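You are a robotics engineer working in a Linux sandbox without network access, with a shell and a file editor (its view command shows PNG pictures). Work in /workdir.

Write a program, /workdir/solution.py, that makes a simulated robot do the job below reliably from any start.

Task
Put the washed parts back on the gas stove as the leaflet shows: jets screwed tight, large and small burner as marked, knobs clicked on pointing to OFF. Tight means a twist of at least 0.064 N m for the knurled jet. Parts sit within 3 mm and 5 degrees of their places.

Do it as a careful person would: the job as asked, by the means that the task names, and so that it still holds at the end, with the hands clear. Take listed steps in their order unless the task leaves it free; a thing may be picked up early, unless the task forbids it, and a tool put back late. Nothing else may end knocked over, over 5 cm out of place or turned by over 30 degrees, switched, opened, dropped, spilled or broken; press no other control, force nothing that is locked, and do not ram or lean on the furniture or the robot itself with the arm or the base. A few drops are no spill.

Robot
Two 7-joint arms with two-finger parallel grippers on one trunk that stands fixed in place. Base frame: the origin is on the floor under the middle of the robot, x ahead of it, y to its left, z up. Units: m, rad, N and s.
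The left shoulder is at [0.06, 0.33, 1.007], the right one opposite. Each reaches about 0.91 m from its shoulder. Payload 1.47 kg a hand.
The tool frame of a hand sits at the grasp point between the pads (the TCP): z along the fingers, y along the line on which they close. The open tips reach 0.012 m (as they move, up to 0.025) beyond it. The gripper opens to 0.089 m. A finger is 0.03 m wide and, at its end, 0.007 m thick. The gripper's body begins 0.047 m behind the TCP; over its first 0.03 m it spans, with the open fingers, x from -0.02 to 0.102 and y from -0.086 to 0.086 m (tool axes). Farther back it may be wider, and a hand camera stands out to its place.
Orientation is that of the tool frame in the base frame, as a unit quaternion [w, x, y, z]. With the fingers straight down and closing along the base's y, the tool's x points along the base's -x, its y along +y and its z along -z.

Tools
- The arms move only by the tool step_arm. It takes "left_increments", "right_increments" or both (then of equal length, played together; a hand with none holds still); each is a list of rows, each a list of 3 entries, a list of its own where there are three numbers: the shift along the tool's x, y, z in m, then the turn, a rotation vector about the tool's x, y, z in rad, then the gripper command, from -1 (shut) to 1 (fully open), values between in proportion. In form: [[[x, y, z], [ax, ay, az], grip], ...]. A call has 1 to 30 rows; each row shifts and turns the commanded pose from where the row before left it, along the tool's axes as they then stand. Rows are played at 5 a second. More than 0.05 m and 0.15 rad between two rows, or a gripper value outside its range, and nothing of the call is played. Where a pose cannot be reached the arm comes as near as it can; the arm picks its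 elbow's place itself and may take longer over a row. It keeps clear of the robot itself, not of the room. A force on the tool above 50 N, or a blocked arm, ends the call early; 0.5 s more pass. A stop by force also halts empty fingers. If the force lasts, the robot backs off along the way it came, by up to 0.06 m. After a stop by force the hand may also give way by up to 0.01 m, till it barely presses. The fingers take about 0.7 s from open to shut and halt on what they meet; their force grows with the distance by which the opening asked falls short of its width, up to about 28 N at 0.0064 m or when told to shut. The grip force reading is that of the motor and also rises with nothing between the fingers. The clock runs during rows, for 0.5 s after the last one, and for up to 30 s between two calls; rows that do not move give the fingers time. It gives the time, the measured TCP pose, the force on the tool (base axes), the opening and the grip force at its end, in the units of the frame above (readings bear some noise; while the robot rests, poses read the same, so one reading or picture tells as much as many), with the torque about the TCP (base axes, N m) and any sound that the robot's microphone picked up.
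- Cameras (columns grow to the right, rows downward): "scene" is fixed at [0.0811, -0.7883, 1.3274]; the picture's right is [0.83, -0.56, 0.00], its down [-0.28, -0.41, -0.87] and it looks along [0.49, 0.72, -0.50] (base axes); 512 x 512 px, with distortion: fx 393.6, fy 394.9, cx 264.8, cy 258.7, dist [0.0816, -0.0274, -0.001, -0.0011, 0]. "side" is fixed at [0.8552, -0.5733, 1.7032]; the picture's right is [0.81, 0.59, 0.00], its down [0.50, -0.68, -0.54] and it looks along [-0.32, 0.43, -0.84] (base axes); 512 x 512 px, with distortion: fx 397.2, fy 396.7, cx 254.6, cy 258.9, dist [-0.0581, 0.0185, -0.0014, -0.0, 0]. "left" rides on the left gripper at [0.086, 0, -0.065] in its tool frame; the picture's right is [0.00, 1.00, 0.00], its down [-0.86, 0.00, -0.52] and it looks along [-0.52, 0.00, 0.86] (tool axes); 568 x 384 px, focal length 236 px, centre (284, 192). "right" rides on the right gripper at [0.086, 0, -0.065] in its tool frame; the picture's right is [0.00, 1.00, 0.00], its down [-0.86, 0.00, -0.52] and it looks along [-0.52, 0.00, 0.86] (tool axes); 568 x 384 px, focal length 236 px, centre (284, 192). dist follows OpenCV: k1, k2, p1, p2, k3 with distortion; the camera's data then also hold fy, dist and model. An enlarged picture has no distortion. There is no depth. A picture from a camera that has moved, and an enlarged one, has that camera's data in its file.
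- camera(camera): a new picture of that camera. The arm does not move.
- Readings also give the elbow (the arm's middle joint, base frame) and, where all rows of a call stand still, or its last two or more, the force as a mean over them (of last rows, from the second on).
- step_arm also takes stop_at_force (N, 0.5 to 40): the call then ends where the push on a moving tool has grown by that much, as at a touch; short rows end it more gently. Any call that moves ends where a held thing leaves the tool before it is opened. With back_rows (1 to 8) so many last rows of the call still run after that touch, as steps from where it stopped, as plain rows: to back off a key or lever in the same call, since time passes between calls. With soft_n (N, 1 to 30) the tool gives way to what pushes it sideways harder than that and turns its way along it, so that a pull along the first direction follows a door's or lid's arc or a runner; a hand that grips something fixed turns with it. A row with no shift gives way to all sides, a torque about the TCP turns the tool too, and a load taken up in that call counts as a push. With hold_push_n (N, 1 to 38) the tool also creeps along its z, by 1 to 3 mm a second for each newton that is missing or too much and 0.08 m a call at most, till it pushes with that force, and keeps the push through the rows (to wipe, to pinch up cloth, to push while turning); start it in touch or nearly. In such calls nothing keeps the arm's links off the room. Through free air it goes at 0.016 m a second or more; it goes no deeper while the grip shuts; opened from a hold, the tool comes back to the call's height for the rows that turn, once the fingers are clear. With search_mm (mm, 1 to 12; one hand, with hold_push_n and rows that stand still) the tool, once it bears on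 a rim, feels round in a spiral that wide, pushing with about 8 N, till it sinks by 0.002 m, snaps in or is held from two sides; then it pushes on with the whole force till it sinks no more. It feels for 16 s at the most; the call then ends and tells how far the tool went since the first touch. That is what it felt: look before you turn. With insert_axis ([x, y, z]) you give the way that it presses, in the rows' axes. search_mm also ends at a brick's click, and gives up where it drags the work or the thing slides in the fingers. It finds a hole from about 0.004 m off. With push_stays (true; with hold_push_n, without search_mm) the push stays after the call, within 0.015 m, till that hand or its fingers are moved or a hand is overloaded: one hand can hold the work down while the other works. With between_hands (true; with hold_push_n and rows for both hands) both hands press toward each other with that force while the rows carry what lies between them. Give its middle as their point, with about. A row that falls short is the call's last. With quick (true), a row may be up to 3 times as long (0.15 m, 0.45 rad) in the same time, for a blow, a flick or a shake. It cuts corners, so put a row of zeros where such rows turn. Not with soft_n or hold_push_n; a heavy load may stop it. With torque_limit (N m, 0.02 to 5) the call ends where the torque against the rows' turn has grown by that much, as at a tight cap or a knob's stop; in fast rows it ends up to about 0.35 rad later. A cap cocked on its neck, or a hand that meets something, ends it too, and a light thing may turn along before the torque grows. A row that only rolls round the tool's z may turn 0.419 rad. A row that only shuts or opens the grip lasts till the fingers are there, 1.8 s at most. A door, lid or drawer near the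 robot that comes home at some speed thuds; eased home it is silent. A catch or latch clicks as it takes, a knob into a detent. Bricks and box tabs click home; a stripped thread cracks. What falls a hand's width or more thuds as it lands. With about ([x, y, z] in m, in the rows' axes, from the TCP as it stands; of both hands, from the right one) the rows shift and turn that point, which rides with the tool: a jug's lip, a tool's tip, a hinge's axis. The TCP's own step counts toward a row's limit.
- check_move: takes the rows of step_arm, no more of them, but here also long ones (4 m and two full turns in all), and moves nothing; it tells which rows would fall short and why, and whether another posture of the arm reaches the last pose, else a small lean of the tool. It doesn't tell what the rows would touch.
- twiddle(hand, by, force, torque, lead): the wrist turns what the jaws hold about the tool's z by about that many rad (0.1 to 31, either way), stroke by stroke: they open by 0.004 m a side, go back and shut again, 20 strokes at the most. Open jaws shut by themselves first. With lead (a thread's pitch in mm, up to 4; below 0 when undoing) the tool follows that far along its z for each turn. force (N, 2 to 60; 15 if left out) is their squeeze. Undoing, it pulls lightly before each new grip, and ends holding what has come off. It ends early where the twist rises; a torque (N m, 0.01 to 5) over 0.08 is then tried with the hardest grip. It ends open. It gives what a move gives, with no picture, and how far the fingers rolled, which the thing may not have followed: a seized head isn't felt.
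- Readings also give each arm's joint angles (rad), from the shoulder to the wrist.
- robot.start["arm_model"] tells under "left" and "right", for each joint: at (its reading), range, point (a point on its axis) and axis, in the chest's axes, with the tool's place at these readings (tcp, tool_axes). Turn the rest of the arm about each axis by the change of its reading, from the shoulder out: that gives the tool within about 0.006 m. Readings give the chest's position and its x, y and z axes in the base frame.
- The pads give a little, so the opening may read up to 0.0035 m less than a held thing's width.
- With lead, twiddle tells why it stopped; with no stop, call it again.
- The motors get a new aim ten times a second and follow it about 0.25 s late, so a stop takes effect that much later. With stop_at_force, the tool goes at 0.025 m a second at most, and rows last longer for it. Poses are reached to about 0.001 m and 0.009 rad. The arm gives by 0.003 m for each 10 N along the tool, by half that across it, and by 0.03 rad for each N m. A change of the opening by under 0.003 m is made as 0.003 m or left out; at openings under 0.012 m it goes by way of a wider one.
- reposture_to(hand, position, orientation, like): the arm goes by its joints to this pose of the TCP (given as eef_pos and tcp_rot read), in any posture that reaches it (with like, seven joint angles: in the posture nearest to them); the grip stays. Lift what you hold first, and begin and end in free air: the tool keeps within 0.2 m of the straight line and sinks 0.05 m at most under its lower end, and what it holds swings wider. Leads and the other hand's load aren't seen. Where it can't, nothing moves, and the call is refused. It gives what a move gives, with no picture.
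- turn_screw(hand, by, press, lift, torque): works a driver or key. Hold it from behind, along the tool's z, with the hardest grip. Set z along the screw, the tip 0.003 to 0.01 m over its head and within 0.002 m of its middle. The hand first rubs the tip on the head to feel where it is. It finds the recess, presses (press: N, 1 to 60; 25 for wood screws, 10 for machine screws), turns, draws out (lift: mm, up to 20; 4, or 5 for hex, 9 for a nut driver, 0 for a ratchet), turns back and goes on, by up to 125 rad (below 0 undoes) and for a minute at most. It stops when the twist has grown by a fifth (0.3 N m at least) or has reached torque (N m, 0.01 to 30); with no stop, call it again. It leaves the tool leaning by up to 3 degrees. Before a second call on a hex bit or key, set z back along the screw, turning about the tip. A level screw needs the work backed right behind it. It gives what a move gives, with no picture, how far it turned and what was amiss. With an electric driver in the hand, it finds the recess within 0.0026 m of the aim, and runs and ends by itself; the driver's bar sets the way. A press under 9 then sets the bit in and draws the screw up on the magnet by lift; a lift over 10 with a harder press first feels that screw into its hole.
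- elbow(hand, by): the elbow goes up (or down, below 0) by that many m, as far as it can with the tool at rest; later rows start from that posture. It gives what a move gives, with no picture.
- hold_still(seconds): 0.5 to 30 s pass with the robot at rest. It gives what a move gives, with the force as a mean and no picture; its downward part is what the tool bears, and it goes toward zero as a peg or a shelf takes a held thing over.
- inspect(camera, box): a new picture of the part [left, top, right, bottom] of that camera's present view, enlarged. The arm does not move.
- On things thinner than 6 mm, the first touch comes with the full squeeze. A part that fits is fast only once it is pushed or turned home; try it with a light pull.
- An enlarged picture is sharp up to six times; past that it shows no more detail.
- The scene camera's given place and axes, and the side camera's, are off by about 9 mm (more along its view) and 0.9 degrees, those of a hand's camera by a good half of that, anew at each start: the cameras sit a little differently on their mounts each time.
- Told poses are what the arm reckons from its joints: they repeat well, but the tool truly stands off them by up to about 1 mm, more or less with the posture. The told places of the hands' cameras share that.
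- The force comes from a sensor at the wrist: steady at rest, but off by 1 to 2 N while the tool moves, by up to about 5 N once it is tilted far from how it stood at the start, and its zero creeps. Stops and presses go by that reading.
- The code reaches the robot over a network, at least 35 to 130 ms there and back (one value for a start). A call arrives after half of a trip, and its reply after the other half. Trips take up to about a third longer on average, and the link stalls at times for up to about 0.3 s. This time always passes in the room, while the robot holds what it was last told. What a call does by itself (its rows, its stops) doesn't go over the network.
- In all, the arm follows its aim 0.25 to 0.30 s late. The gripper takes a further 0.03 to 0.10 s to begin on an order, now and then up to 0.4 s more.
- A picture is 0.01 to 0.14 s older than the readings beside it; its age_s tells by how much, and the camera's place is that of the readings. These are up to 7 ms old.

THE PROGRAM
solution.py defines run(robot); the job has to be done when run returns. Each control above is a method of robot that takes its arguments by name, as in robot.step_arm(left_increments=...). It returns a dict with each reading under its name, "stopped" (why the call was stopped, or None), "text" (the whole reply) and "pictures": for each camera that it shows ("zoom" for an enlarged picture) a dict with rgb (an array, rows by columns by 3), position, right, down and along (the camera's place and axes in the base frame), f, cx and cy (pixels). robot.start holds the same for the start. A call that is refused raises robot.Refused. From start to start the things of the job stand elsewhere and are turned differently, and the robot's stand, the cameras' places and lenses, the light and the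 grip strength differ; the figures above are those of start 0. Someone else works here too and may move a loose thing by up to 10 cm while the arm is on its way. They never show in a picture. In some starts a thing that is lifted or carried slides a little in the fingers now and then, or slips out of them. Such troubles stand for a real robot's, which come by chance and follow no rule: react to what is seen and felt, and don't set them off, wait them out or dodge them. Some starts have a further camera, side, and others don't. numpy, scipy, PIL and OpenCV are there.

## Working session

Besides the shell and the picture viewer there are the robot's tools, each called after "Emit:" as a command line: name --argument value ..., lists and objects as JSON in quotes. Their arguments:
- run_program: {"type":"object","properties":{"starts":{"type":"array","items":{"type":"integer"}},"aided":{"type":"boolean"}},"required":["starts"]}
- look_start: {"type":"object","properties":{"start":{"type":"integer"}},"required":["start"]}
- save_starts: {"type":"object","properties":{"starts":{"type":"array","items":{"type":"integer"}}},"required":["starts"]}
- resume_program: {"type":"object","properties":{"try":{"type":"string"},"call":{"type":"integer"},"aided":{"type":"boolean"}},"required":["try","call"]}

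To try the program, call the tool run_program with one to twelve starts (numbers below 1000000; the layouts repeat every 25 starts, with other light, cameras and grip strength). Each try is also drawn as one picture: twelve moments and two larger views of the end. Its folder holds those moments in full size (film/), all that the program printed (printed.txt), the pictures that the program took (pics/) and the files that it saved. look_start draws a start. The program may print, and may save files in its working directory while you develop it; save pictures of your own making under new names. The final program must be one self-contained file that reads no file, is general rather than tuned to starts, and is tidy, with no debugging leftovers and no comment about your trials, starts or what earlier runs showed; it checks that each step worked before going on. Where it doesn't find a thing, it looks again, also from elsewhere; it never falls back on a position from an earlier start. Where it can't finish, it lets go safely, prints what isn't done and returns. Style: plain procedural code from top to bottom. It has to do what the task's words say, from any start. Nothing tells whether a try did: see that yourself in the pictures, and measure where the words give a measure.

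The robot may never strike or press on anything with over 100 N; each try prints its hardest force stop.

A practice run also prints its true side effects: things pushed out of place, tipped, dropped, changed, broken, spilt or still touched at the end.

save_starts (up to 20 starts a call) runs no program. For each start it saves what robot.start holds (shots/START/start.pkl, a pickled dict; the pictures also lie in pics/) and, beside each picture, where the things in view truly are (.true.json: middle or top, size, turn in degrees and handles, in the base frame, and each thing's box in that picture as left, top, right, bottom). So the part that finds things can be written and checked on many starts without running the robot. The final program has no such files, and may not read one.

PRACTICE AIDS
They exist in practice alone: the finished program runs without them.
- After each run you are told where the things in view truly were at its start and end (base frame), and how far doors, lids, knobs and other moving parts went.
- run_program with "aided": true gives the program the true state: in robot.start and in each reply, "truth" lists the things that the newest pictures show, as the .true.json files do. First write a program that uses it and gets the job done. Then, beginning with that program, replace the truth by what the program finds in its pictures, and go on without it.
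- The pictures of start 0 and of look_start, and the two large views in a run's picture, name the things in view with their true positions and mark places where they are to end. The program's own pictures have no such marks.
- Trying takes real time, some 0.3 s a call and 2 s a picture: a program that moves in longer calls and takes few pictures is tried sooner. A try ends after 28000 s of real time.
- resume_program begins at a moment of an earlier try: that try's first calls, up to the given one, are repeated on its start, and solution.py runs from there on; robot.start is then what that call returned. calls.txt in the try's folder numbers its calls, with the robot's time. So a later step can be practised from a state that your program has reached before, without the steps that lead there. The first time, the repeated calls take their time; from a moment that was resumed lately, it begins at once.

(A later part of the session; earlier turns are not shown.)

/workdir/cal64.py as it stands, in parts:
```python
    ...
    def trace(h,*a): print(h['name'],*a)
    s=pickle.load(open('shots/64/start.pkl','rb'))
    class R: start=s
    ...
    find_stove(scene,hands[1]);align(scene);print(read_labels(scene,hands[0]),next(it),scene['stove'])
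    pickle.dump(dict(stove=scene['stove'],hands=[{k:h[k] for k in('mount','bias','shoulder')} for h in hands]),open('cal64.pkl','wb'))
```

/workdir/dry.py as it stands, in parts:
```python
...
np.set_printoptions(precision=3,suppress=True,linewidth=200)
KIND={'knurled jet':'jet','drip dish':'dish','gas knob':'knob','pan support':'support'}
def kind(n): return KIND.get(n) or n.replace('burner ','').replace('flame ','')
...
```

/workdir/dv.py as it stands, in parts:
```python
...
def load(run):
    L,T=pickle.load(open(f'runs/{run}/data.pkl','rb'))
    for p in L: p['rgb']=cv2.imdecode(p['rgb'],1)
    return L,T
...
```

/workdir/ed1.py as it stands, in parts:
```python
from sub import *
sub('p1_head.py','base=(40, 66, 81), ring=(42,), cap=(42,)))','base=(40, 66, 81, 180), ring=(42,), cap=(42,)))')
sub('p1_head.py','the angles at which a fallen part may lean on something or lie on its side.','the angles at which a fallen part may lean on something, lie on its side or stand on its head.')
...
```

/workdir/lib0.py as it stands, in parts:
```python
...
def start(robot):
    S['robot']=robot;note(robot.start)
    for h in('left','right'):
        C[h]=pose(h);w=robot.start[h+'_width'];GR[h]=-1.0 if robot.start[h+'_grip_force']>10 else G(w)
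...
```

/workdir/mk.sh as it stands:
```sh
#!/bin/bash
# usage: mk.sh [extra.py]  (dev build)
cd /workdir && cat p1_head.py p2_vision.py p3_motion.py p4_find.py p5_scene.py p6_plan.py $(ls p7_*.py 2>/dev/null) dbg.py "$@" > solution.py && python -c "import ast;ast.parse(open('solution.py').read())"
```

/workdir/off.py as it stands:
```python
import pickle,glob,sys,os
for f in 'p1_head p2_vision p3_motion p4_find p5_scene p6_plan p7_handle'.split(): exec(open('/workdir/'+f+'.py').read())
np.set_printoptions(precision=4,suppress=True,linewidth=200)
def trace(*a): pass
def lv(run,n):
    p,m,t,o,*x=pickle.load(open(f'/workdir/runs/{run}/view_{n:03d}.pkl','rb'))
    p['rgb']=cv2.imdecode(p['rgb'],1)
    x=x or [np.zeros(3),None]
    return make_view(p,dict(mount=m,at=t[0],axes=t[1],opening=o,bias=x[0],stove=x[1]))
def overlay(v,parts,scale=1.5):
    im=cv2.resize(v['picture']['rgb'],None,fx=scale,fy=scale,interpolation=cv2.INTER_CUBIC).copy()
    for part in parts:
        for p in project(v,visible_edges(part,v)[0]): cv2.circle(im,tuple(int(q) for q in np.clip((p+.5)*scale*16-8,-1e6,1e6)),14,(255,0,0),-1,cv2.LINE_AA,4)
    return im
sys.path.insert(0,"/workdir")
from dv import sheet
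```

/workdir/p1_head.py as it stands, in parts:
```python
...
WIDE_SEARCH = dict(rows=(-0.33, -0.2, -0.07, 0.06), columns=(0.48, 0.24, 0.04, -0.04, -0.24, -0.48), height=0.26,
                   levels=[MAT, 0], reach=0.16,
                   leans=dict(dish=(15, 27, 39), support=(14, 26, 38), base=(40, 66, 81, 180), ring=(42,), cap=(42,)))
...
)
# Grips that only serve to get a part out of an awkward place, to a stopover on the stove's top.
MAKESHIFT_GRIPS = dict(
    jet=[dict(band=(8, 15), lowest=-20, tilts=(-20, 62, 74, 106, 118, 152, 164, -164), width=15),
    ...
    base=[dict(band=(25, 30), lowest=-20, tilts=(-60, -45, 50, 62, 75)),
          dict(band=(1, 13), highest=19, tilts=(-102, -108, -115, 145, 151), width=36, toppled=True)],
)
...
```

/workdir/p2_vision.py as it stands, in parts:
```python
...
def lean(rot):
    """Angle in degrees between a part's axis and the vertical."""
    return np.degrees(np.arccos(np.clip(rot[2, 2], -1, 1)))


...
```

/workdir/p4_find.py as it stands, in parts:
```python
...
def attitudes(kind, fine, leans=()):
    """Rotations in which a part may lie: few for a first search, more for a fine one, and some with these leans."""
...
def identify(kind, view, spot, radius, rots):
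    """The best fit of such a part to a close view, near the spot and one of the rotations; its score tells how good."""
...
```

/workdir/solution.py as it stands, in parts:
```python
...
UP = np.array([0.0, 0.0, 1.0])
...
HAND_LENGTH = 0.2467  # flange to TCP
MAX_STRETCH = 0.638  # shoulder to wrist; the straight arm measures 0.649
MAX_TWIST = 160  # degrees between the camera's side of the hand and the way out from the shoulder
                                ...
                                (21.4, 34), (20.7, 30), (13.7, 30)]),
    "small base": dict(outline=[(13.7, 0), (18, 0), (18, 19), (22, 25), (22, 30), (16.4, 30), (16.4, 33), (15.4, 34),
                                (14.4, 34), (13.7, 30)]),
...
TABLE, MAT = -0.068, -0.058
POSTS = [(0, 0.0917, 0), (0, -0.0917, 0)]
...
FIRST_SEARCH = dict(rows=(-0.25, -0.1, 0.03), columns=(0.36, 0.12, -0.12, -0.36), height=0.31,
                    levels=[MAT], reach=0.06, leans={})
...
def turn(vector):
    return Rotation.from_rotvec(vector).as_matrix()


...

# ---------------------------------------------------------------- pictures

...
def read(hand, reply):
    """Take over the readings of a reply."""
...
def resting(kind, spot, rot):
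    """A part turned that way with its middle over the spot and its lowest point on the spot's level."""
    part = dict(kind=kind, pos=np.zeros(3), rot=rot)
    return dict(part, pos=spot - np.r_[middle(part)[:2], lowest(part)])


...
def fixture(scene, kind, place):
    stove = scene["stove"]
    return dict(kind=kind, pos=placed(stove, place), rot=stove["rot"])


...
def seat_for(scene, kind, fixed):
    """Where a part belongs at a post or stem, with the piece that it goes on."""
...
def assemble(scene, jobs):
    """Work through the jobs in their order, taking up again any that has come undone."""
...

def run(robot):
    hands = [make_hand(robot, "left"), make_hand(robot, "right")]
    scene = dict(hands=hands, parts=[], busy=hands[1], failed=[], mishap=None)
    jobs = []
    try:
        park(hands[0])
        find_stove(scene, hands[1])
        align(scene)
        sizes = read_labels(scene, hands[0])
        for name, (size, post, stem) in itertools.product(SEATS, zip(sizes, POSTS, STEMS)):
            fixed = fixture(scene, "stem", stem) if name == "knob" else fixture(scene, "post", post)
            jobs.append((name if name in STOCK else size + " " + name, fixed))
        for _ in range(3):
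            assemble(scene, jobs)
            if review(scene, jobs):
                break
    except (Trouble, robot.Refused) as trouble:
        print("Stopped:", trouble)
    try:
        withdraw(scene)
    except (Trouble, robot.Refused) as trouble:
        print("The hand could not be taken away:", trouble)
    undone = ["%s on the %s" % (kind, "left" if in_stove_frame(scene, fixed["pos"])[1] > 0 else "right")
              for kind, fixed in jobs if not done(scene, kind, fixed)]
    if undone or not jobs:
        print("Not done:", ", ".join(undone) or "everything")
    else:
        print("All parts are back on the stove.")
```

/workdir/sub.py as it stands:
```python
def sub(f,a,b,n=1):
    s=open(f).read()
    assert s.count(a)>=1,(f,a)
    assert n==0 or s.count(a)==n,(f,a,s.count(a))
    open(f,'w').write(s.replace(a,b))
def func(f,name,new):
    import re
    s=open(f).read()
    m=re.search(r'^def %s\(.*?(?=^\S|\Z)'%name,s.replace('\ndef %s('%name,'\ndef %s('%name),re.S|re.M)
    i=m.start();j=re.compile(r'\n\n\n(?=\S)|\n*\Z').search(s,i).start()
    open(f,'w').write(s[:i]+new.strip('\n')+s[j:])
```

```bash
cd /workdir && python - <<'E'
import pickle,json,glob,numpy as np
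C=pickle.load(open('cal64.pkl','rb'));s=pickle.load(open('shots/64/start.pkl','rb'))
KIND={'knurled jet':'jet','drip dish':'dish','gas knob':'knob','pan support':'support'}
kind=lambda n: KIND.get(n) or n.replace('burner ','').replace('flame ','')
T=json.load(open('shots/64/pics/000_side.true.json'))['things']
L=[(kind(t['name']),t['centre'],t['yaw']) for t in T if kind(t['name']).split()[-1] in('support','knob','ring','cap') or kind(t['name'])=='small base']
print(L)
H=[dict(mount=h['mount'].tolist(),bias=h['bias'].tolist(),shoulder=h['shoulder'].tolist(),lens={k:float(s['pictures'][n][k]) for k in('f','cx','cy')}) for h,n in zip(C['hands'],('left','right'))]
open('h64.py','w').write('''

_H=%r
_L=%r
_S=%r
def run(robot):
    r=robot.hold_still(seconds=0.5)
    stove=dict(pos=np.array(_S[0]),rot=np.array(_S[1]))
    hands=[]
    for name,h in zip(('left','right'),_H):
        hand=dict(robot=robot,name=name,side=1 if name=='left' else -1,shoulder=np.array(h['shoulder']),grip=1.0,mount=np.array(h['mount']),bias=np.array(h['bias']),centre=0.0,lens=dict(h['lens'],rgb=np.zeros((384,568,3))),stove=stove,holds=None)
        read(hand,r);hand.update(pos=hand['at'],rot=hand['axes']);hands.append(hand)
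    scene=dict(hands=hands,parts=[],busy=hands[1],failed=[],mishap=np.array([0.68,-0.47,0.9]),stove=stove)
    for post in POSTS:
        fx=fixture(scene,'post',post)
        for k in('jet','dish'):
            st=seat_for(scene,k,fx);scene['parts'].append(dict(kind=k,pos=st['pos'],rot=st['rot'],seated=True,tight=True))
    for k,c,yaw in _L:
        scene['parts'].append(dict(resting(k,np.r_[c[:2],stove['pos'][2]+MAT],turn(UP*np.radians(yaw+(45 if k=='support' else 90)))),seated=False))
    sv=survey
    def _survey(scene,kinds,search,near=None):
        if search is not FIRST_SEARCH: sv(scene,kinds,search,near)
    globals()['survey']=_survey
    globals()['_CAP']=2
    try: assemble(scene,[('large base',fixture(scene,'post',POSTS[0]))]);print('done')
    except Trouble as e: print('Stopped',e)
'''%(H,L,(C['stove']['pos'].tolist(),C['stove']['rot'].tolist())))
E
./mk.sh h64.py && python -c "
import importlib.util,os
os.chdir('/tmp')
s=importlib.util.spec_from_file_location('m','/workdir/solution.py');m=importlib.util.module_from_spec(s);s.loader.exec_module(m);print('ok')"
```

```text
[('large ring', [0.683, 0.373, 0.755], -107.0), ('large cap', [0.488, -0.485, 0.756], -9.0), ('support', [0.645, 0.232, 0.782], -90.0), ('small base', [0.477, 0.366, 0.767], -168.0), ('small ring', [0.561, -0.504, 0.755], 173.0), ('small cap', [0.406, 0.379, 0.756], -73.0), ('support', [0.645, -0.358, 0.782], -90.0), ('knob', [0.399, 0.109, 0.761], -149.0), ('knob', [0.408, -0.24, 0.761], 97.0)]
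ok
```

Emit:
resume_program --try "035_start64" --call 380 --aided true

```text
start 64: the program ran to its end; ended at 984 s after 107 calls; force stops 0; side effects: none; picture: runs/037_start64/film.png
truly, at the start (base frame, m): gas stove middle [0.599, -0.063, 0.787], turned -90.0 degrees; drip dish middle [0.465, 0.227, 0.756], turned -90.0 degrees; large burner base middle [0.647, -0.496, 0.767], turned 131.0 degrees; large flame ring middle [0.683, 0.373, 0.755], turned -107.0 degrees; large burner cap middle [0.488, -0.485, 0.756], turned -9.0 degrees; pan support middle [0.645, 0.232, 0.782], turned -90.0 degrees; drip dish middle [0.465, -0.353, 0.756], turned -90.0 degrees; small burner base middle [0.477, 0.366, 0.767], turned -168.0 degrees; small flame ring middle [0.561, -0.504, 0.755], turned 173.0 degrees; small burner cap middle [0.406, 0.379, 0.756], turned -73.0 degrees; pan support middle [0.645, -0.358, 0.782], turned -90.0 degrees; knurled jet middle [0.427, -0.19, 0.759], turned 52.0 degrees; gas knob middle [0.399, 0.109, 0.761], turned -149.0 degrees; knurled jet middle [0.441, -0.138, 0.759], turned -118.0 degrees; gas knob middle [0.408, -0.24, 0.761], turned 97.0 degrees; draining board middle [0.56, -0.063, 0.748], turned -90.0 degrees
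truly, at the end (base frame, m): gas stove middle [0.598, -0.063, 0.787], turned -90.0 degrees; drip dish middle [0.629, 0.029, 0.814], turned -119.0 degrees; large burner base middle [0.629, 0.029, 0.828], turned 150.0 degrees; large flame ring middle [0.683, 0.373, 0.755], turned -107.0 degrees; large burner cap middle [0.487, -0.485, 0.756], turned -9.0 degrees; pan support middle [0.645, 0.232, 0.782], turned -90.0 degrees; drip dish middle [0.629, -0.156, 0.814], turned -106.0 degrees; small burner base middle [0.477, 0.366, 0.767], turned -168.0 degrees; small flame ring middle [0.56, -0.504, 0.755], turned 173.0 degrees; small burner cap middle [0.406, 0.379, 0.756], turned -73.0 degrees; pan support middle [0.644, -0.358, 0.782], turned -90.0 degrees; knurled jet middle [0.628, -0.155, 0.825], turned 69.0 degrees; gas knob middle [0.399, 0.109, 0.761], turned -149.0 degrees; knurled jet middle [0.628, 0.029, 0.825], turned -93.0 degrees; gas knob middle [0.408, -0.24, 0.761], turned 97.0 degrees; draining board middle [0.56, -0.063, 0.748], turned -90.0 degrees
Trying again: the right hand met something on its way down
done
```

```bash
cd /workdir && cut -c1-260 runs/037_start64/log.txt | sed -e 's/ q \[[^]]*\]//' -e 's/ T \[[^]]*\]//'
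```

```text
   705.3 r n6 at [ 0.4205 -0.45    1.0596] h0 t0 err [ 0.5 -0.  -0.4] F [0.2 0.5 0.3] w 88.4 e-0.01 est 0.427 [ 0 78 19]   
   707.5 l n0 at [0.42   0.4497 1.0599] h0 t0 err [0. 0. 0.] F [0.4 0.2 0. ] w 88.8 e0.00 est 0.424 [  0  78 -18] REPOSTURE  
   712.8 l n23 at [0.6153 0.0344 0.8814] h-28 t-0 err [-1.5 -0.4 -0.7] F [0.5 0.1 0.2] w 88.8 e0.04 est 0.566 [ 0 63  1]   
   715.1 l n8 at [0.5912 0.0481 0.926 ] h-28 t-0 err [-0.2  0.2 -0.3] F [0.2 0.2 0. ] w 88.8 e0.03 est 0.552 [ 0 66  0]   
#   locate large base[[0.627  0.0292 0.8157] l5.5 y-0 s0.06] large base[[0.6253 0.029  0.815 ] l0.0 y-0 s0.04]
#   locate large base[[0.6371 0.039  0.8461] l45.5 y-1 s0.17] large base[[0.637  0.05   0.8395] l0.0 y-1 s0.03]
# l !placed large base[[0.6371 0.039  0.8461] l45.5 y-1 s0.17] [ 8.4585 10.4821 35.7774] 0.1686 False ov2  TRUE err [-65.9 556.1  91. ] tilt 180 yaw -21.0
   717.9 l n4 at [0.5911 0.0472 0.9995] h-28 t-0 err [-0.3 -0.7 -0.5] F [ 0.5  0.5 -0.2] w 88.8 e0.03 est 0.579 [ 0 78  0]   
   719.2 l n0 at [0.5915 0.0478 1.0004] h-28 t-0 err [0. 0. 0.] F [0.4 0.1 0.1] w 88.8 e0.00 est 0.579 [ 0 77  0] REPOSTURE  
   723.0 l n16 at [0.4192 0.4498 1.0587] h0 t0 err [-0.8 -0.2 -1.3] F [0.7 0.4 0.5] w 88.8 e0.04 est 0.424 [  0  78 -19]   
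   725.8 r n11 at [ 0.6481 -0.5426  0.966 ] h0 t31 err [ 0.2  0.6 -1.2] F [0.1 0.5 0.5] w 88.4 e0.02 est 0.462 [25 28 39]   
# r seen large base[[ 0.703  -0.5046  0.7832] l179.8 y0 s0.69]
# r plan cost 1.1 gap 8 pick h60 t78 end h-90 t-36 -> large base[[ 0.5183 -0.1985  0.8238] l66.0 y180 s-1.00] 5.1865 3
   755.3 r n19 at [ 0.6503 -0.5943  0.8474] h60 t78 err [ 0.1  1.6 -1.3] F [0.9 0.3 0.2] w 88.4 e-0.02 est 0.604 [ 71  96 127]   
   759.1 r n15 at [ 0.6502 -0.595   0.7773] h60 t78 err [-0.   0.9  2.6] F [1.  0.3 1.1] w 88.4 e-0.02 est 0.618 [ 71  95 130] {'stop_at_force': 6} stopped in row 15 (right hand): the force on the to
# r TROUBLE the right hand met something on its way down
   760.6 r n4 at [ 0.6502 -0.5951  0.7774] h60 t78 err [ 0.  -0.1  0.1] F [0.9 0.3 0.6] w 88.4 e-0.02 est 0.618 [ 71  95 130]   
   762.0 r n4 at [ 0.6501 -0.5953  0.7923] h60 t78 err [-0.1 -0.3  0. ] F [0.9 0.2 0.1] w 88.4 e-0.02 est 0.615 [ 71  95 130]   
   764.1 r n7 at [ 0.6501 -0.5952  0.7923] h60 t78 err [-0.1 -0.2  0. ] F [0.9 0.3 0.2] w 88.4 e-0.02 est 0.615 [ 71  95 130]   
   766.2 r n7 at [ 0.6501 -0.5952  0.7922] h60 t78 err [-0.1 -0.2 -0.1] F [1.  0.2 0.2] w 88.4 e-0.02 est 0.615 [ 71  95 130]   
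   769.6 r n14 at [ 0.6492 -0.5961  1.001 ] h60 t78 err [-1.  -1.1  1. ] F [1.1 0.3 0.2] w 88.4 e-0.03 est 0.598 [ 72 100 116]   
   774.2 r n20 at [ 0.4198 -0.4498  1.0602] h0 t0 err [-0.2  0.2  0.2] F [0.  0.5 0.7] w 88.4 e0.05 est 0.426 [ 0 78 18]   
   775.4 l n0 at [0.4193 0.4497 1.0592] h0 t0 err [0. 0. 0.] F [0.5 0.1 0.1] w 88.8 e0.00 est 0.425 [  0  78 -19] REPOSTURE  
   780.6 l n23 at [0.6169 0.0353 0.882 ] h-28 t-0 err [ 0.1  0.5 -0.1] F [0.4 0.2 0.5] w 88.8 e0.04 est 0.568 [ 0 63  0]   
   783.0 l n8 at [0.5914 0.0483 0.9259] h-28 t-0 err [-0.1  0.1 -0.4] F [-0.1  0.1 -0.2] w 88.8 e0.03 est 0.551 [ 0 66  0]   
#   locate large base[[0.6281 0.0287 0.8161] l8.4 y0 s0.05] large base[[0.6291 0.0287 0.8185] l0.0 y-0 s0.04]
#   locate large base[[0.6362 0.0329 0.843 ] l40.2 y4 s0.09] large base[[0.6331 0.0417 0.8437] l0.0 y2 s0.03]
# l !placed large base[[0.6362 0.0329 0.843 ] l40.2 y4 s0.09] [ 7.566   4.4306 32.6733] 0.0852 False ov6  TRUE err [-69.2 548.7  89. ] tilt 180 yaw -21.0
   786.1 l n4 at [0.5912 0.0482 0.9992] h-28 t-0 err [-0.3  0.  -0.8] F [ 0.5  0.2 -0.2] w 88.8 e0.03 est 0.578 [ 0 77  0]   
   787.4 l n0 at [0.5919 0.0481 1.0004] h-28 t0 err [0. 0. 0.] F [0.5 0.5 0.3] w 88.8 e0.00 est 0.578 [ 0 77  0] REPOSTURE  
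   791.2 l n16 at [0.4181 0.4496 1.0596] h-0 t-0 err [-1.9 -0.4 -0.4] F [ 0.   0.5 -0.1] w 88.8 e0.04 est 0.425 [  0  78 -18]   
   792.6 r n0 at [ 0.42   -0.4499  1.0598] h0 t0 err [0. 0. 0.] F [0.1 0.5 0.8] w 88.4 e-0.00 est 0.427 [ 0 78 18] REPOSTURE  
   795.4 r n11 at [ 0.6472 -0.5436  0.9675] h-0 t31 err [-0.7 -0.4  0.3] F [0.2 0.7 0.7] w 88.4 e0.01 est 0.460 [24 28 38]   
# r seen large base[[ 0.703  -0.5046  0.7832] l179.9 y0 s0.70]
# r seen small base[[ 0.6637 -0.3976  0.7675] l67.3 y135 s0.20]
# r seen large cap[[ 0.6711 -0.4177  0.743 ] l49.0 y-157 s0.23]
# r plan cost 1.1 gap 8 pick h60 t72 end h135 t-42 -> large base[[0.5077 0.068  0.8238] l66.0 y45 s-1.00] 6.0268 3
   850.0 r n19 at [ 0.6493 -0.5976  0.8452] h60 t72 err [-0.1 -0.4  0.6] F [0.8 0.3 0.3] w 88.4 e-0.03 est 0.598 [ 67  91 127]   
   853.9 r n16 at [ 0.6492 -0.5989  0.7698] h60 t72 err [-0.2 -1.7  0.4] F [1.  0.3 0.3] w 88.4 e-0.03 est 0.612 [ 67  90 131] {'stop_at_force': 6}  
   855.3 r n4 at [ 0.6491 -0.5989  0.77  ] h60 t72 err [-0.3 -1.7  0.6] F [1.  0.2 0.1] w 88.4 e-0.03 est 0.611 [ 67  90 131]   
# r !look large base[[ 0.7029 -0.5046  0.7838] l179.8 y1 s0.56] ov11  TRUE err [-0.1  0.4 -0.2] tilt 180 yaw -21.0
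#   locate large base[[ 0.7029 -0.5046  0.7838] l179.8 y1 s0.56] large base[[ 0.7029 -0.5046  0.7838] l180.0 y1 s0.55]
# r plan cost 1.1 gap 8 pick h61 t72 end h135 t-42 -> large base[[0.5077 0.068  0.8238] l66.0 y45 s-1.00] 6.0177 3
   883.9 r n16 at [ 0.6938 -0.5204  0.8434] h60 t72 err [-0.5 -0.7 -0.1] F [0.9 0.5 0.2] w 88.4 e-0.04 est 0.581 [ 72  84 128]   
   886.9 r n12 at [ 0.6941 -0.5201  0.7872] h60 t72 err [-0.2 -0.4 -0.5] F [1.  0.4 0.4] w 88.4 e-0.03 est 0.591 [ 72  83 131] {'stop_at_force': 6}  
   888.3 r n4 at [ 0.6939 -0.5203  0.7877] h60 t72 err [-0.4 -0.6  0. ] F [0.9 0.3 0.4] w 88.4 e-0.03 est 0.591 [ 72  83 131]   
# r !near large base[[ 0.7027 -0.5043  0.7839] l179.7 y1 s0.55] ov12  TRUE err [-0.3  0.8 -0.1] tilt 180 yaw -21.0
#   locate large base[[ 0.7028 -0.5043  0.7836] l179.8 y1 s0.49] large base[[ 0.7029 -0.5043  0.7836] l180.0 y1 s0.48]
#   locate large base[[ 0.7028 -0.5043  0.7836] l179.8 y1 s0.49] large base[[ 0.7029 -0.5043  0.7836] l180.0 y1 s0.48]
# r !hover large base[[ 0.7029 -0.5043  0.7836] l180.0 y1 s0.48] ov12  TRUE err [-0.1  0.7 -0.4] tilt 180 yaw -21.0
   892.0 r n9 at [ 0.6936 -0.5205  0.8167] h60 t72 err [-0.7 -1.1 -0.1] F [0.7 0.4 0.2] w 52.4 e-0.04 est 0.585 [ 72  83 130]   
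   893.4 r n4 at [ 0.6946 -0.5194  0.8166] h61 t72 err [-0.4 -1.  -0.2] F [0.9 0.6 0.1] w 52.4 e-0.04 est 0.586 [ 72  84 129]   
   895.6 r n8 at [ 0.6941 -0.5193  0.7942] h60 t72 err [-0.6 -0.9  0.5] F [0.9 0.4 0.3] w 52.4 e-0.04 est 0.589 [ 72  83 131] {'stop_at_force': 4}  
   897.6 r n7 at [ 0.6945 -0.5187  0.7875] h60 t72 err [-0.2 -0.3 -0.2] F [1.  0.5 0.6] w 52.4 e-0.04 est 0.590 [ 72  83 131] {'stop_at_force': 4}  
   899.0 r n2 at [ 0.6946 -0.5188  0.7878] h60 t72 err [-0.1 -0.4  0.1] F [0.9 0.5 0.8] w 35.2 e-0.04 est 0.591 [ 72  83 131]   
   902.0 r n12 at [ 0.6944 -0.519   0.846 ] h60 t72 err [-0.3 -0.6  0.6] F [ 0.8  0.3 -0.7] w 35.2 e-0.04 est 0.581 [ 72  84 128] {'stop_at_force': 8}  
   903.4 r n4 at [ 0.6945 -0.5191  0.8459] h60 t72 err [-0.2 -0.7  0.5] F [ 0.9  0.3 -0.6] w 35.2 e-0.04 est 0.580 [ 72  84 128]   
# r locate large base[[ 0.7016 -0.504   0.8419] l179.6 y-120 s0.54] large base[[ 0.7016 -0.504   0.8419] l179.7 y-120 s0.55]
# r !hold large base[[ 0.7016 -0.504   0.8419] l179.7 y-120 s0.55] moved [ 0.1332 -1.3299 -0.0192] [0.0281 0.1782 0.0865] ov13  TRUE err [-0.3  0.1 -0.1] tilt 180 yaw -20.0
   910.8 r n30 at [0.5013 0.0762 0.8909] h135 t-42 err [ 0.1 -0.2  1.9] F [0.1 0.6 0. ] w 35.2 e-0.04 est 0.546 [-43  74  61]   
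   911.8 r n2 at [0.5013 0.0761 0.8907] h135 t-42 err [ 0.1 -0.3  1.7] F [ 0.2  0.7 -0.1] w 35.2 e-0.04 est 0.545 [-43  74  61]   
   914.2 r n9 at [0.5013 0.0761 0.8502] h135 t-42 err [ 0.1 -0.3  0.9] F [0.  0.8 0.2] w 35.2 e-0.04 est 0.541 [-44  70  57] {'stop_at_force': 6}  
   915.6 r n4 at [0.5012 0.0761 0.8503] h135 t-42 err [-0.  -0.3  1. ] F [0.  0.7 0.1] w 35.2 e-0.04 est 0.541 [-44  70  58]   
# r locate large base[[0.5073 0.0689 0.8362] l65.7 y135 s0.49] large base[[0.5071 0.0691 0.8363] l65.9 y135 s0.49]
# r !hold large base[[0.5071 0.0691 0.8363] l65.9 y135 s0.49] moved [ 1.3132  0.542  -0.6304] [-0.017  -0.1487 -0.0526] ov14  TRUE err [-0.9 -0.9 -0.8] tilt 66 yaw 41.0
   917.7 r n4 at [0.5021 0.0751 0.8503] h135 t-42 err [ 0.3 -0.2  1. ] F [ 0.   0.8 -0.1] w 35.2 e-0.04 est 0.541 [-44  70  58]   
   919.2 r n4 at [0.5015 0.0752 0.8411] h135 t-42 err [-0.  -0.1  1.3] F [0.2 0.6 0.1] w 35.2 e-0.04 est 0.540 [-45  70  57] {'stop_at_force': 5}  
   921.4 r n7 at [0.5016 0.0751 0.8378] h135 t-42 err [ 0.1 -0.2  4. ] F [0.4 0.7 1.5] w 35.2 e-0.04 est 0.540 [-45  70  57] {'stop_at_force': 5} stopped in row 7 (right hand): the force on the tool changed
# r !down large base[[0.5076 0.068  0.8238] l65.8 y135 s-1.00] [-0.1987  0.0732  0.0126] True  TRUE err [-0.5 -0.9 -0.2] tilt 66 yaw 41.0
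   922.6 r n2 at [0.5015 0.0751 0.8377] h135 t-42 err [-0.  -0.2 -0.1] F [0.2 0.8 0.9] w 51.6 e-0.04 est 0.540 [-45  70  57]   
   924.1 r n4 at [0.5018 0.0747 0.8532] h135 t-42 err [ 0.3 -0.6  0.4] F [0.  0.9 0.4] w 51.6 e-0.04 est 0.540 [-44  71  58]   
   926.5 r n9 at [0.5014 0.0753 0.8844] h135 t-42 err [-0.1  0.  -0.3] F [-0.1  0.8  0.7] w 51.6 e-0.04 est 0.544 [-43  73  60]   
   928.9 r n7 at [0.5014 0.0753 0.8844] h135 t-42 err [-0.1  0.  -0.3] F [-0.1  0.9  0.6] w 88.4 e-0.04 est 0.544 [-43  73  60]   
# r plan cost 0.2 gap 8 pick h-45 t-36 end h75 t30 -> large base[[0.6287 0.0285 0.8103] l0.0 y-0 s-1.00] 1.968 2
   935.8 r n29 at [0.5358 0.04   0.936 ] h-45 t-36 err [0.1 0.1 0.6] F [0.7 0.3 0.3] w 88.4 e-0.01 est 0.580 [ 34  83 -62]   
# r !look large base[[0.5085 0.0682 0.8232] l66.4 y48 s0.66] ov15  TRUE err [ 0.2 -0.  -1. ] tilt 67 yaw 43.0
#   locate large base[[0.5085 0.0682 0.8232] l66.4 y48 s0.66] large base[[0.5071 0.0703 0.8295] l90.0 y48 s0.20]
# r plan cost 0.2 gap 8 pick h-41 t-36 end h75 t30 -> large base[[0.6287 0.0285 0.8103] l0.0 y-0 s-1.00] 1.9533 2
   939.4 r n9 at [0.5353 0.0446 0.86  ] h-41 t-36 err [-0.3  0.1  0.3] F [0.7 0.4 0.6] w 88.4 e-0.01 est 0.579 [ 34  79 -56]   
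# r !near large base[[0.5086 0.0682 0.8237] l67.5 y49 s0.64] ov16  TRUE err [ 0.5 -0.1 -0.8] tilt 67 yaw 43.0
#   locate large base[[0.5086 0.0683 0.8236] l67.3 y48 s0.58] large base[[0.5062 0.0697 0.8318] l90.0 y50 s0.23]
#   locate large base[[0.5086 0.0683 0.8236] l67.3 y48 s0.58] large base[[0.5062 0.0697 0.8318] l90.0 y50 s0.23]
# r !hover large base[[0.5093 0.0676 0.8245] l67.3 y48 s0.58] ov16  TRUE err [ 1.1 -0.7  0. ] tilt 67 yaw 43.0
   943.0 r n8 at [0.5362 0.045  0.8763] h-41 t-37 err [ 0.1  0.8 -0.2] F [0.4 0.5 0.5] w 74.4 e-0.01 est 0.582 [ 34  81 -56]   
   944.5 r n4 at [0.5358 0.0438 0.8765] h-41 t-37 err [-0.2  0.4 -0. ] F [0.4 0.5 0.5] w 74.4 e-0.01 est 0.581 [ 34  81 -56]   
   946.7 r n8 at [0.5364 0.044  0.8538] h-41 t-37 err [ 0.1  0.2 -0.7] F [0.5 0.4 0.4] w 74.4 e-0.01 est 0.579 [ 35  79 -55] {'stop_at_force': 4}  
   948.7 r n7 at [0.5361 0.0438 0.8486] h-41 t-37 err [-0.2  0.   0.1] F [0.6 0.3 0.4] w 74.4 e-0.01 est 0.578 [ 35  79 -54] {'stop_at_force': 4}  
   950.1 r n2 at [0.5361 0.0438 0.8486] h-41 t-37 err [-0.2  0.   0.1] F [0.6 0.2 0.6] w 56.0 e-0.01 est 0.578 [ 35  79 -54]   
   951.9 r n6 at [0.5362 0.0436 0.8782] h-41 t-37 err [-0.1 -0.2  0. ] F [ 0.9  0.3 -0.4] w 56.0 e-0.01 est 0.581 [ 34  81 -56] {'stop_at_force': 8}  
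   953.4 r n4 at [0.5355 0.0437 0.878 ] h-41 t-37 err [-0.8 -0.1 -0.2] F [ 0.7  0.3 -0.3] w 56.0 e-0.01 est 0.581 [ 34  81 -56]   
# r locate large base[[0.5076 0.0683 0.8531] l67.9 y-41 s0.65] large base[[0.5078 0.0684 0.8529] l67.6 y-41 s0.62]
# r !hold large base[[0.5078 0.0684 0.8529] l67.6 y-41 s0.62] moved [-0.2842 -0.3623  1.5008] [-0.1461 -0.1444 -0.0844] ov17  TRUE err [ 0.7  0.  -0.6] tilt 67 yaw 43.0
   960.5 r n29 at [ 0.6121 -0.0301  0.8831] h75 t30 err [-0.8  0.3 -0.3] F [ 0.6  0.7 -0.4] w 56.0 e-0.05 est 0.482 [40 37 80]   
   961.6 r n2 at [ 0.6123 -0.0301  0.8768] h75 t30 err [-0.6  0.3 -0.4] F [ 0.9  0.5 -0.3] w 56.0 e-0.05 est 0.482 [41 37 80] {'stop_at_force': 6}  
   963.0 r n4 at [ 0.6124 -0.0301  0.8767] h75 t30 err [-0.5  0.3 -0.5] F [ 0.8  0.5 -0.3] w 56.0 e-0.05 est 0.482 [41 37 80]   
# r !mate post[[0.6283 0.0289 0.8073] l0.0 y-0 s0.46] [-0.3621  0.4012  0.    ] ov18
   965.7 r n9 at [0.6256 0.02   0.891 ] h75 t30 err [-0.8 -0.1 -1. ] F [ 0.8  0.4 -0.1] w 56.0 e-0.05 est 0.514 [37 38 73]   
# r locate large base[[0.6268 0.0285 0.8482] l0.7 y75 s0.44] large base[[0.6268 0.0285 0.8482] l0.7 y75 s0.44]
# r !hold large base[[0.6268 0.0285 0.8482] l0.7 y75 s0.44] moved [ 0.2834 -0.9623 -1.0648] [-0.2658 -0.272  -0.1534] ov19  TRUE err [-0.4  0.7  0.2] tilt 1 yaw 150.0
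   968.1 r n4 at [0.6276 0.0206 0.8917] h75 t30 err [-0.3  0.1 -0.3] F [ 0.8  0.5 -0.1] w 56.0 e-0.05 est 0.516 [37 39 73]   
   971.1 r n12 at [0.627  0.0205 0.8551] h75 t30 err [-0.5  0.2 -1.3] F [ 0.8  0.6 -0.2] w 56.0 e-0.05 est 0.512 [40 35 76] {'stop_at_force': 5}  
   973.1 r n7 at [0.6272 0.0208 0.8543] h75 t30 err [-0.3  0.5  3.9] F [0.9 0.5 0.6] w 56.0 e-0.05 est 0.513 [40 35 76] {'stop_at_force': 5} stopped in row 7 (right hand): the force on the tool changed by a
# r !down large base[[0.6282 0.0293 0.8115] l0.6 y75 s-1.00] [0.05   0.4054 1.1666] True  TRUE err [-0.8  0.5  0.5] tilt 1 yaw 150.0
   974.6 r n2 at [0.6272 0.0208 0.8543] h75 t30 err [-0.3  0.5  0. ] F [0.7 0.4 0.3] w 72.4 e-0.05 est 0.512 [40 35 76]   
   976.0 r n4 at [0.6271 0.0204 0.869 ] h75 t30 err [-0.4  0.1 -0.3] F [0.8 0.3 0.1] w 72.4 e-0.05 est 0.513 [39 36 75]   
   978.0 r n7 at [0.627  0.0205 0.8753] h75 t30 err [-0.5  0.2 -0.1] F [0.7 0.8 0.3] w 72.4 e-0.05 est 0.514 [38 37 74]   
   980.2 r n7 at [0.6271 0.0205 0.8753] h75 t30 err [-0.4  0.2 -0.1] F [0.8 0.9 0.3] w 88.8 e-0.05 est 0.514 [38 37 74]   
   982.8 r n9 at [ 0.6056 -0.0541  0.8917] h75 t30 err [-0.5  0.1 -0. ] F [0.6 0.5 0.3] w 88.8 e-0.05 est 0.470 [40 39 82]   
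#   locate large base[[0.6281 0.0299 0.8105] l1.4 y-0 s0.48] large base[[0.6285 0.0294 0.8104] l0.0 y-0 s0.47]
# r !placed large base[[0.6285 0.0294 0.8104] l0.0 y-0 s0.47] [0.1712 0.4844 0.0913] 0.4713 True ov21  TRUE err [-0.5  0.4 -0.6] tilt 0 yaw 150.0
```

View /workdir/runs/037_start64/film.png

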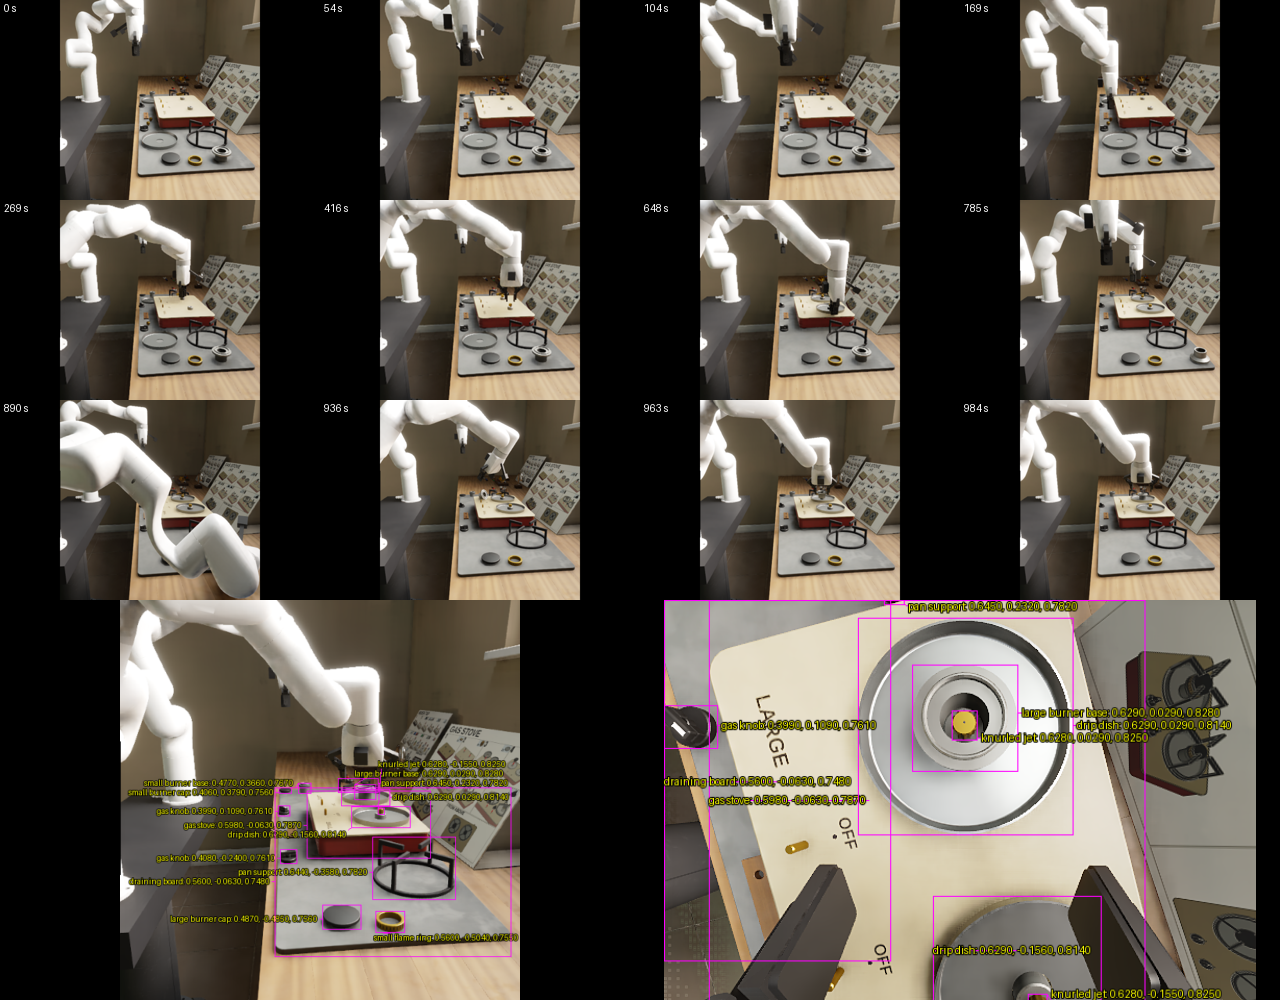

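```bash
cd /workdir && python - <<'E'
from sub import *
sub('p1_head.py','tilts=(-102, -108, -115, 145, 151)','tilts=(-108, -115, -122, 145, 151)')
sub('p1_head.py','''# Grips that only serve to get a part out of an awkward place, to a stopover on the stove's top.
''','''# Grips that only serve to get a part out of an awkward place, to a stopover on the stove's top. A burner base may be
# held by its neck, short of the flange (highest), but only while it is toppled, or the flange would trap the fingers.
''')
E
cat > t14.py <<'E'
from off import *
import re
leans=WIDE_SEARCH['leans']['base'];n=0
for run in sorted(glob.glob('runs/02[689]_start*'))[::2]:
    log=open(run+'/log.txt').read() if os.path.exists(run+'/log.txt') else ''
    for kind,pos,k in re.findall(r'!look (\w+ base)\[\[([^\]]*)\] l\d\.\d .* ov(\d+)',log)[:2]:
        v=lv(os.path.basename(run),int(k));c=np.array(pos.split(),float)
        q=identify(kind,v,c+[0.003,-0.003,0],0.018,attitudes(kind,True,leans))
        u=identify(kind,v,c+[0.003,-0.003,0],0.018,attitudes(kind,True,(180,))[-1:])
        print(run,kind,'l%.0f s%.2f | forced inverted l%.0f s%.2f'%(lean(q['rot']),q['score'],lean(u['rot']),u['score']),flush=True)
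E
(timeout 150 python dry4.py "[0,5,9]" l base > d4a.txt 2>&1 &) ; timeout 120 python t14.py; timeout 60 python dry4.py "[12]" l base; sleep 20; cat d4a.txt
```

```text
runs/026_start18 large base l0 s0.79 | forced inverted l179 s0.26
runs/026_start18 small base l0 s0.71 | forced inverted l178 s0.30
runs/026_start20 large base l0 s0.80 | forced inverted l179 s0.26
runs/026_start20 small base l1 s0.64 | forced inverted l175 s0.24
runs/026_start22 large base l0 s0.78 | forced inverted l175 s0.26
runs/026_start22 small base l0 s0.66 | forced inverted l177 s0.34
runs/026_start24 large base l1 s0.79 | forced inverted l179 s0.23
runs/026_start24 small base l1 s0.67 | forced inverted l177 s0.22
runs/028_start28 large base l0 s0.82 | forced inverted l178 s0.22
runs/028_start28 small base l0 s0.75 | forced inverted l179 s0.31
runs/028_start31 large base l0 s0.78 | forced inverted l175 s0.21
runs/028_start31 small base l0 s0.72 | forced inverted l175 s0.34
runs/028_start34 large base l0 s0.84 | forced inverted l178 s0.24
runs/028_start34 small base l0 s0.74 | forced inverted l178 s0.24
runs/029_start35 large base l0 s0.81 | forced inverted l177 s0.23
runs/029_start35 small base l0 s0.77 | forced inverted l178 s0.26
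runs/029_start37 large base l1 s0.80 | forced inverted l176 s0.32
runs/029_start37 small base l0 s0.77 | forced inverted l177 s0.31
runs/029_start39 large base l1 s0.74 | forced inverted l178 s0.29
runs/029_start39 small base l1 s0.67 | forced inverted l176 s0.23
12 ok small base 3 5.7 51s  
0 ok large base 3 5.3 46s  
5 ok small base 3 6.2 41s  
```

```bash
cd /workdir && python final.py && cp solution.py sol_038.py && mkdir -p bak038 && cp p?_*.py bak038/ && diff sol_035.py solution.py; timeout 100 python dry.py 0 0 1
```

```text
unused top: {'run'}
1662 lines; long: []
[]
66c66
< # and the angles at which a fallen part may lean on something or lie on its side.
---
> # and the angles at which a fallen part may lean on something, lie on its side or stand on its head.
71c71
<                    leans=dict(dish=(15, 27, 39), support=(14, 26, 38), base=(40, 66, 81), ring=(42,), cap=(42,)))
---
>                    leans=dict(dish=(15, 27, 39), support=(14, 26, 38), base=(40, 66, 81, 180), ring=(42,), cap=(42,)))
88c88,89
< # Grips that only serve to get a part out of an awkward place, to a stopover on the stove's top.
---
> # Grips that only serve to get a part out of an awkward place, to a stopover on the stove's top. A burner base may be
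> # held by its neck, short of the flange (highest), but only while it is toppled, or the flange would trap the fingers.
94c95,96
<     base=[dict(band=(25, 30), lowest=-20, tilts=(-60, -45, 50, 62, 75))],
---
>     base=[dict(band=(25, 30), lowest=-20, tilts=(-60, -45, 50, 62, 75)),
>           dict(band=(1, 13), highest=19, tilts=(-108, -115, -122, 145, 151), width=36, toppled=True)],
96a99
> BASE_LYING = {"large base": 66, "small base": 81}  # the lean of one that lies on its side
761c764,765
<     fallen = itertools.product(range(0, 360, 10 if kind != "support" else 15 if fine else 30), leans, yaws)
---
>     ways = range(0, 360, 10 if kind != "support" else 15 if fine else 30)
>     fallen = [(way, slope, yaw) for way, slope, yaw in itertools.product(ways, leans, yaws) if slope < 180 or way == 0]
1053c1057,1059
<             if cover < 0.45 or (abs(tilt) < 60 and tip[2] - grip.get("span", 15) * abs(rot[2, 0]) < grip["lowest"]):
---
>             corner = grip.get("span", 15) * abs(rot[2, 0])
>             too_low = abs(tilt) < 60 and tip[2] - corner < grip["lowest"]
>             if cover < 0.45 or too_low or tip[2] + corner > grip.get("highest", np.inf):
1059c1065,1066
<                 found.append(dict(cost=cost, pos=pos, rot=spin @ rot, width=width, makeshift=makeshift))
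---
>                 found.append(dict(cost=cost, pos=pos, rot=spin @ rot, width=width, makeshift=makeshift,
>                                   toppled=grip.get("toppled")))
1083c1090
<     if usable.any() and not (grasp["makeshift"] and "on" in part):
---
>     if usable.any() and not (grasp["makeshift"] and "on" in part) and (toppled(part) or not grasp.get("toppled")):
1116a1124,1129
> def laid(stop):
>     """A pose in which a burner base lies on its side at the stopover."""
>     spin = turn(stop["rot"][:, 0] * np.radians(BASE_LYING[stop["kind"]]))
>     return resting(stop["kind"], stop["pos"], spin @ stop["rot"])
> 
> 
1139c1152,1155
<             route = min([route] + [[route[0], stop] for stop in stops], key=cost_of)
---
>             detours = [[]]
>             if lean(part["rot"]) > 120:
>                 detours += [[station(laid(stop), around)] for stop in stopovers(scene, part)]
>             route = min([route] + [[route[0], *detour, stop] for detour in detours for stop in stops], key=cost_of)
```

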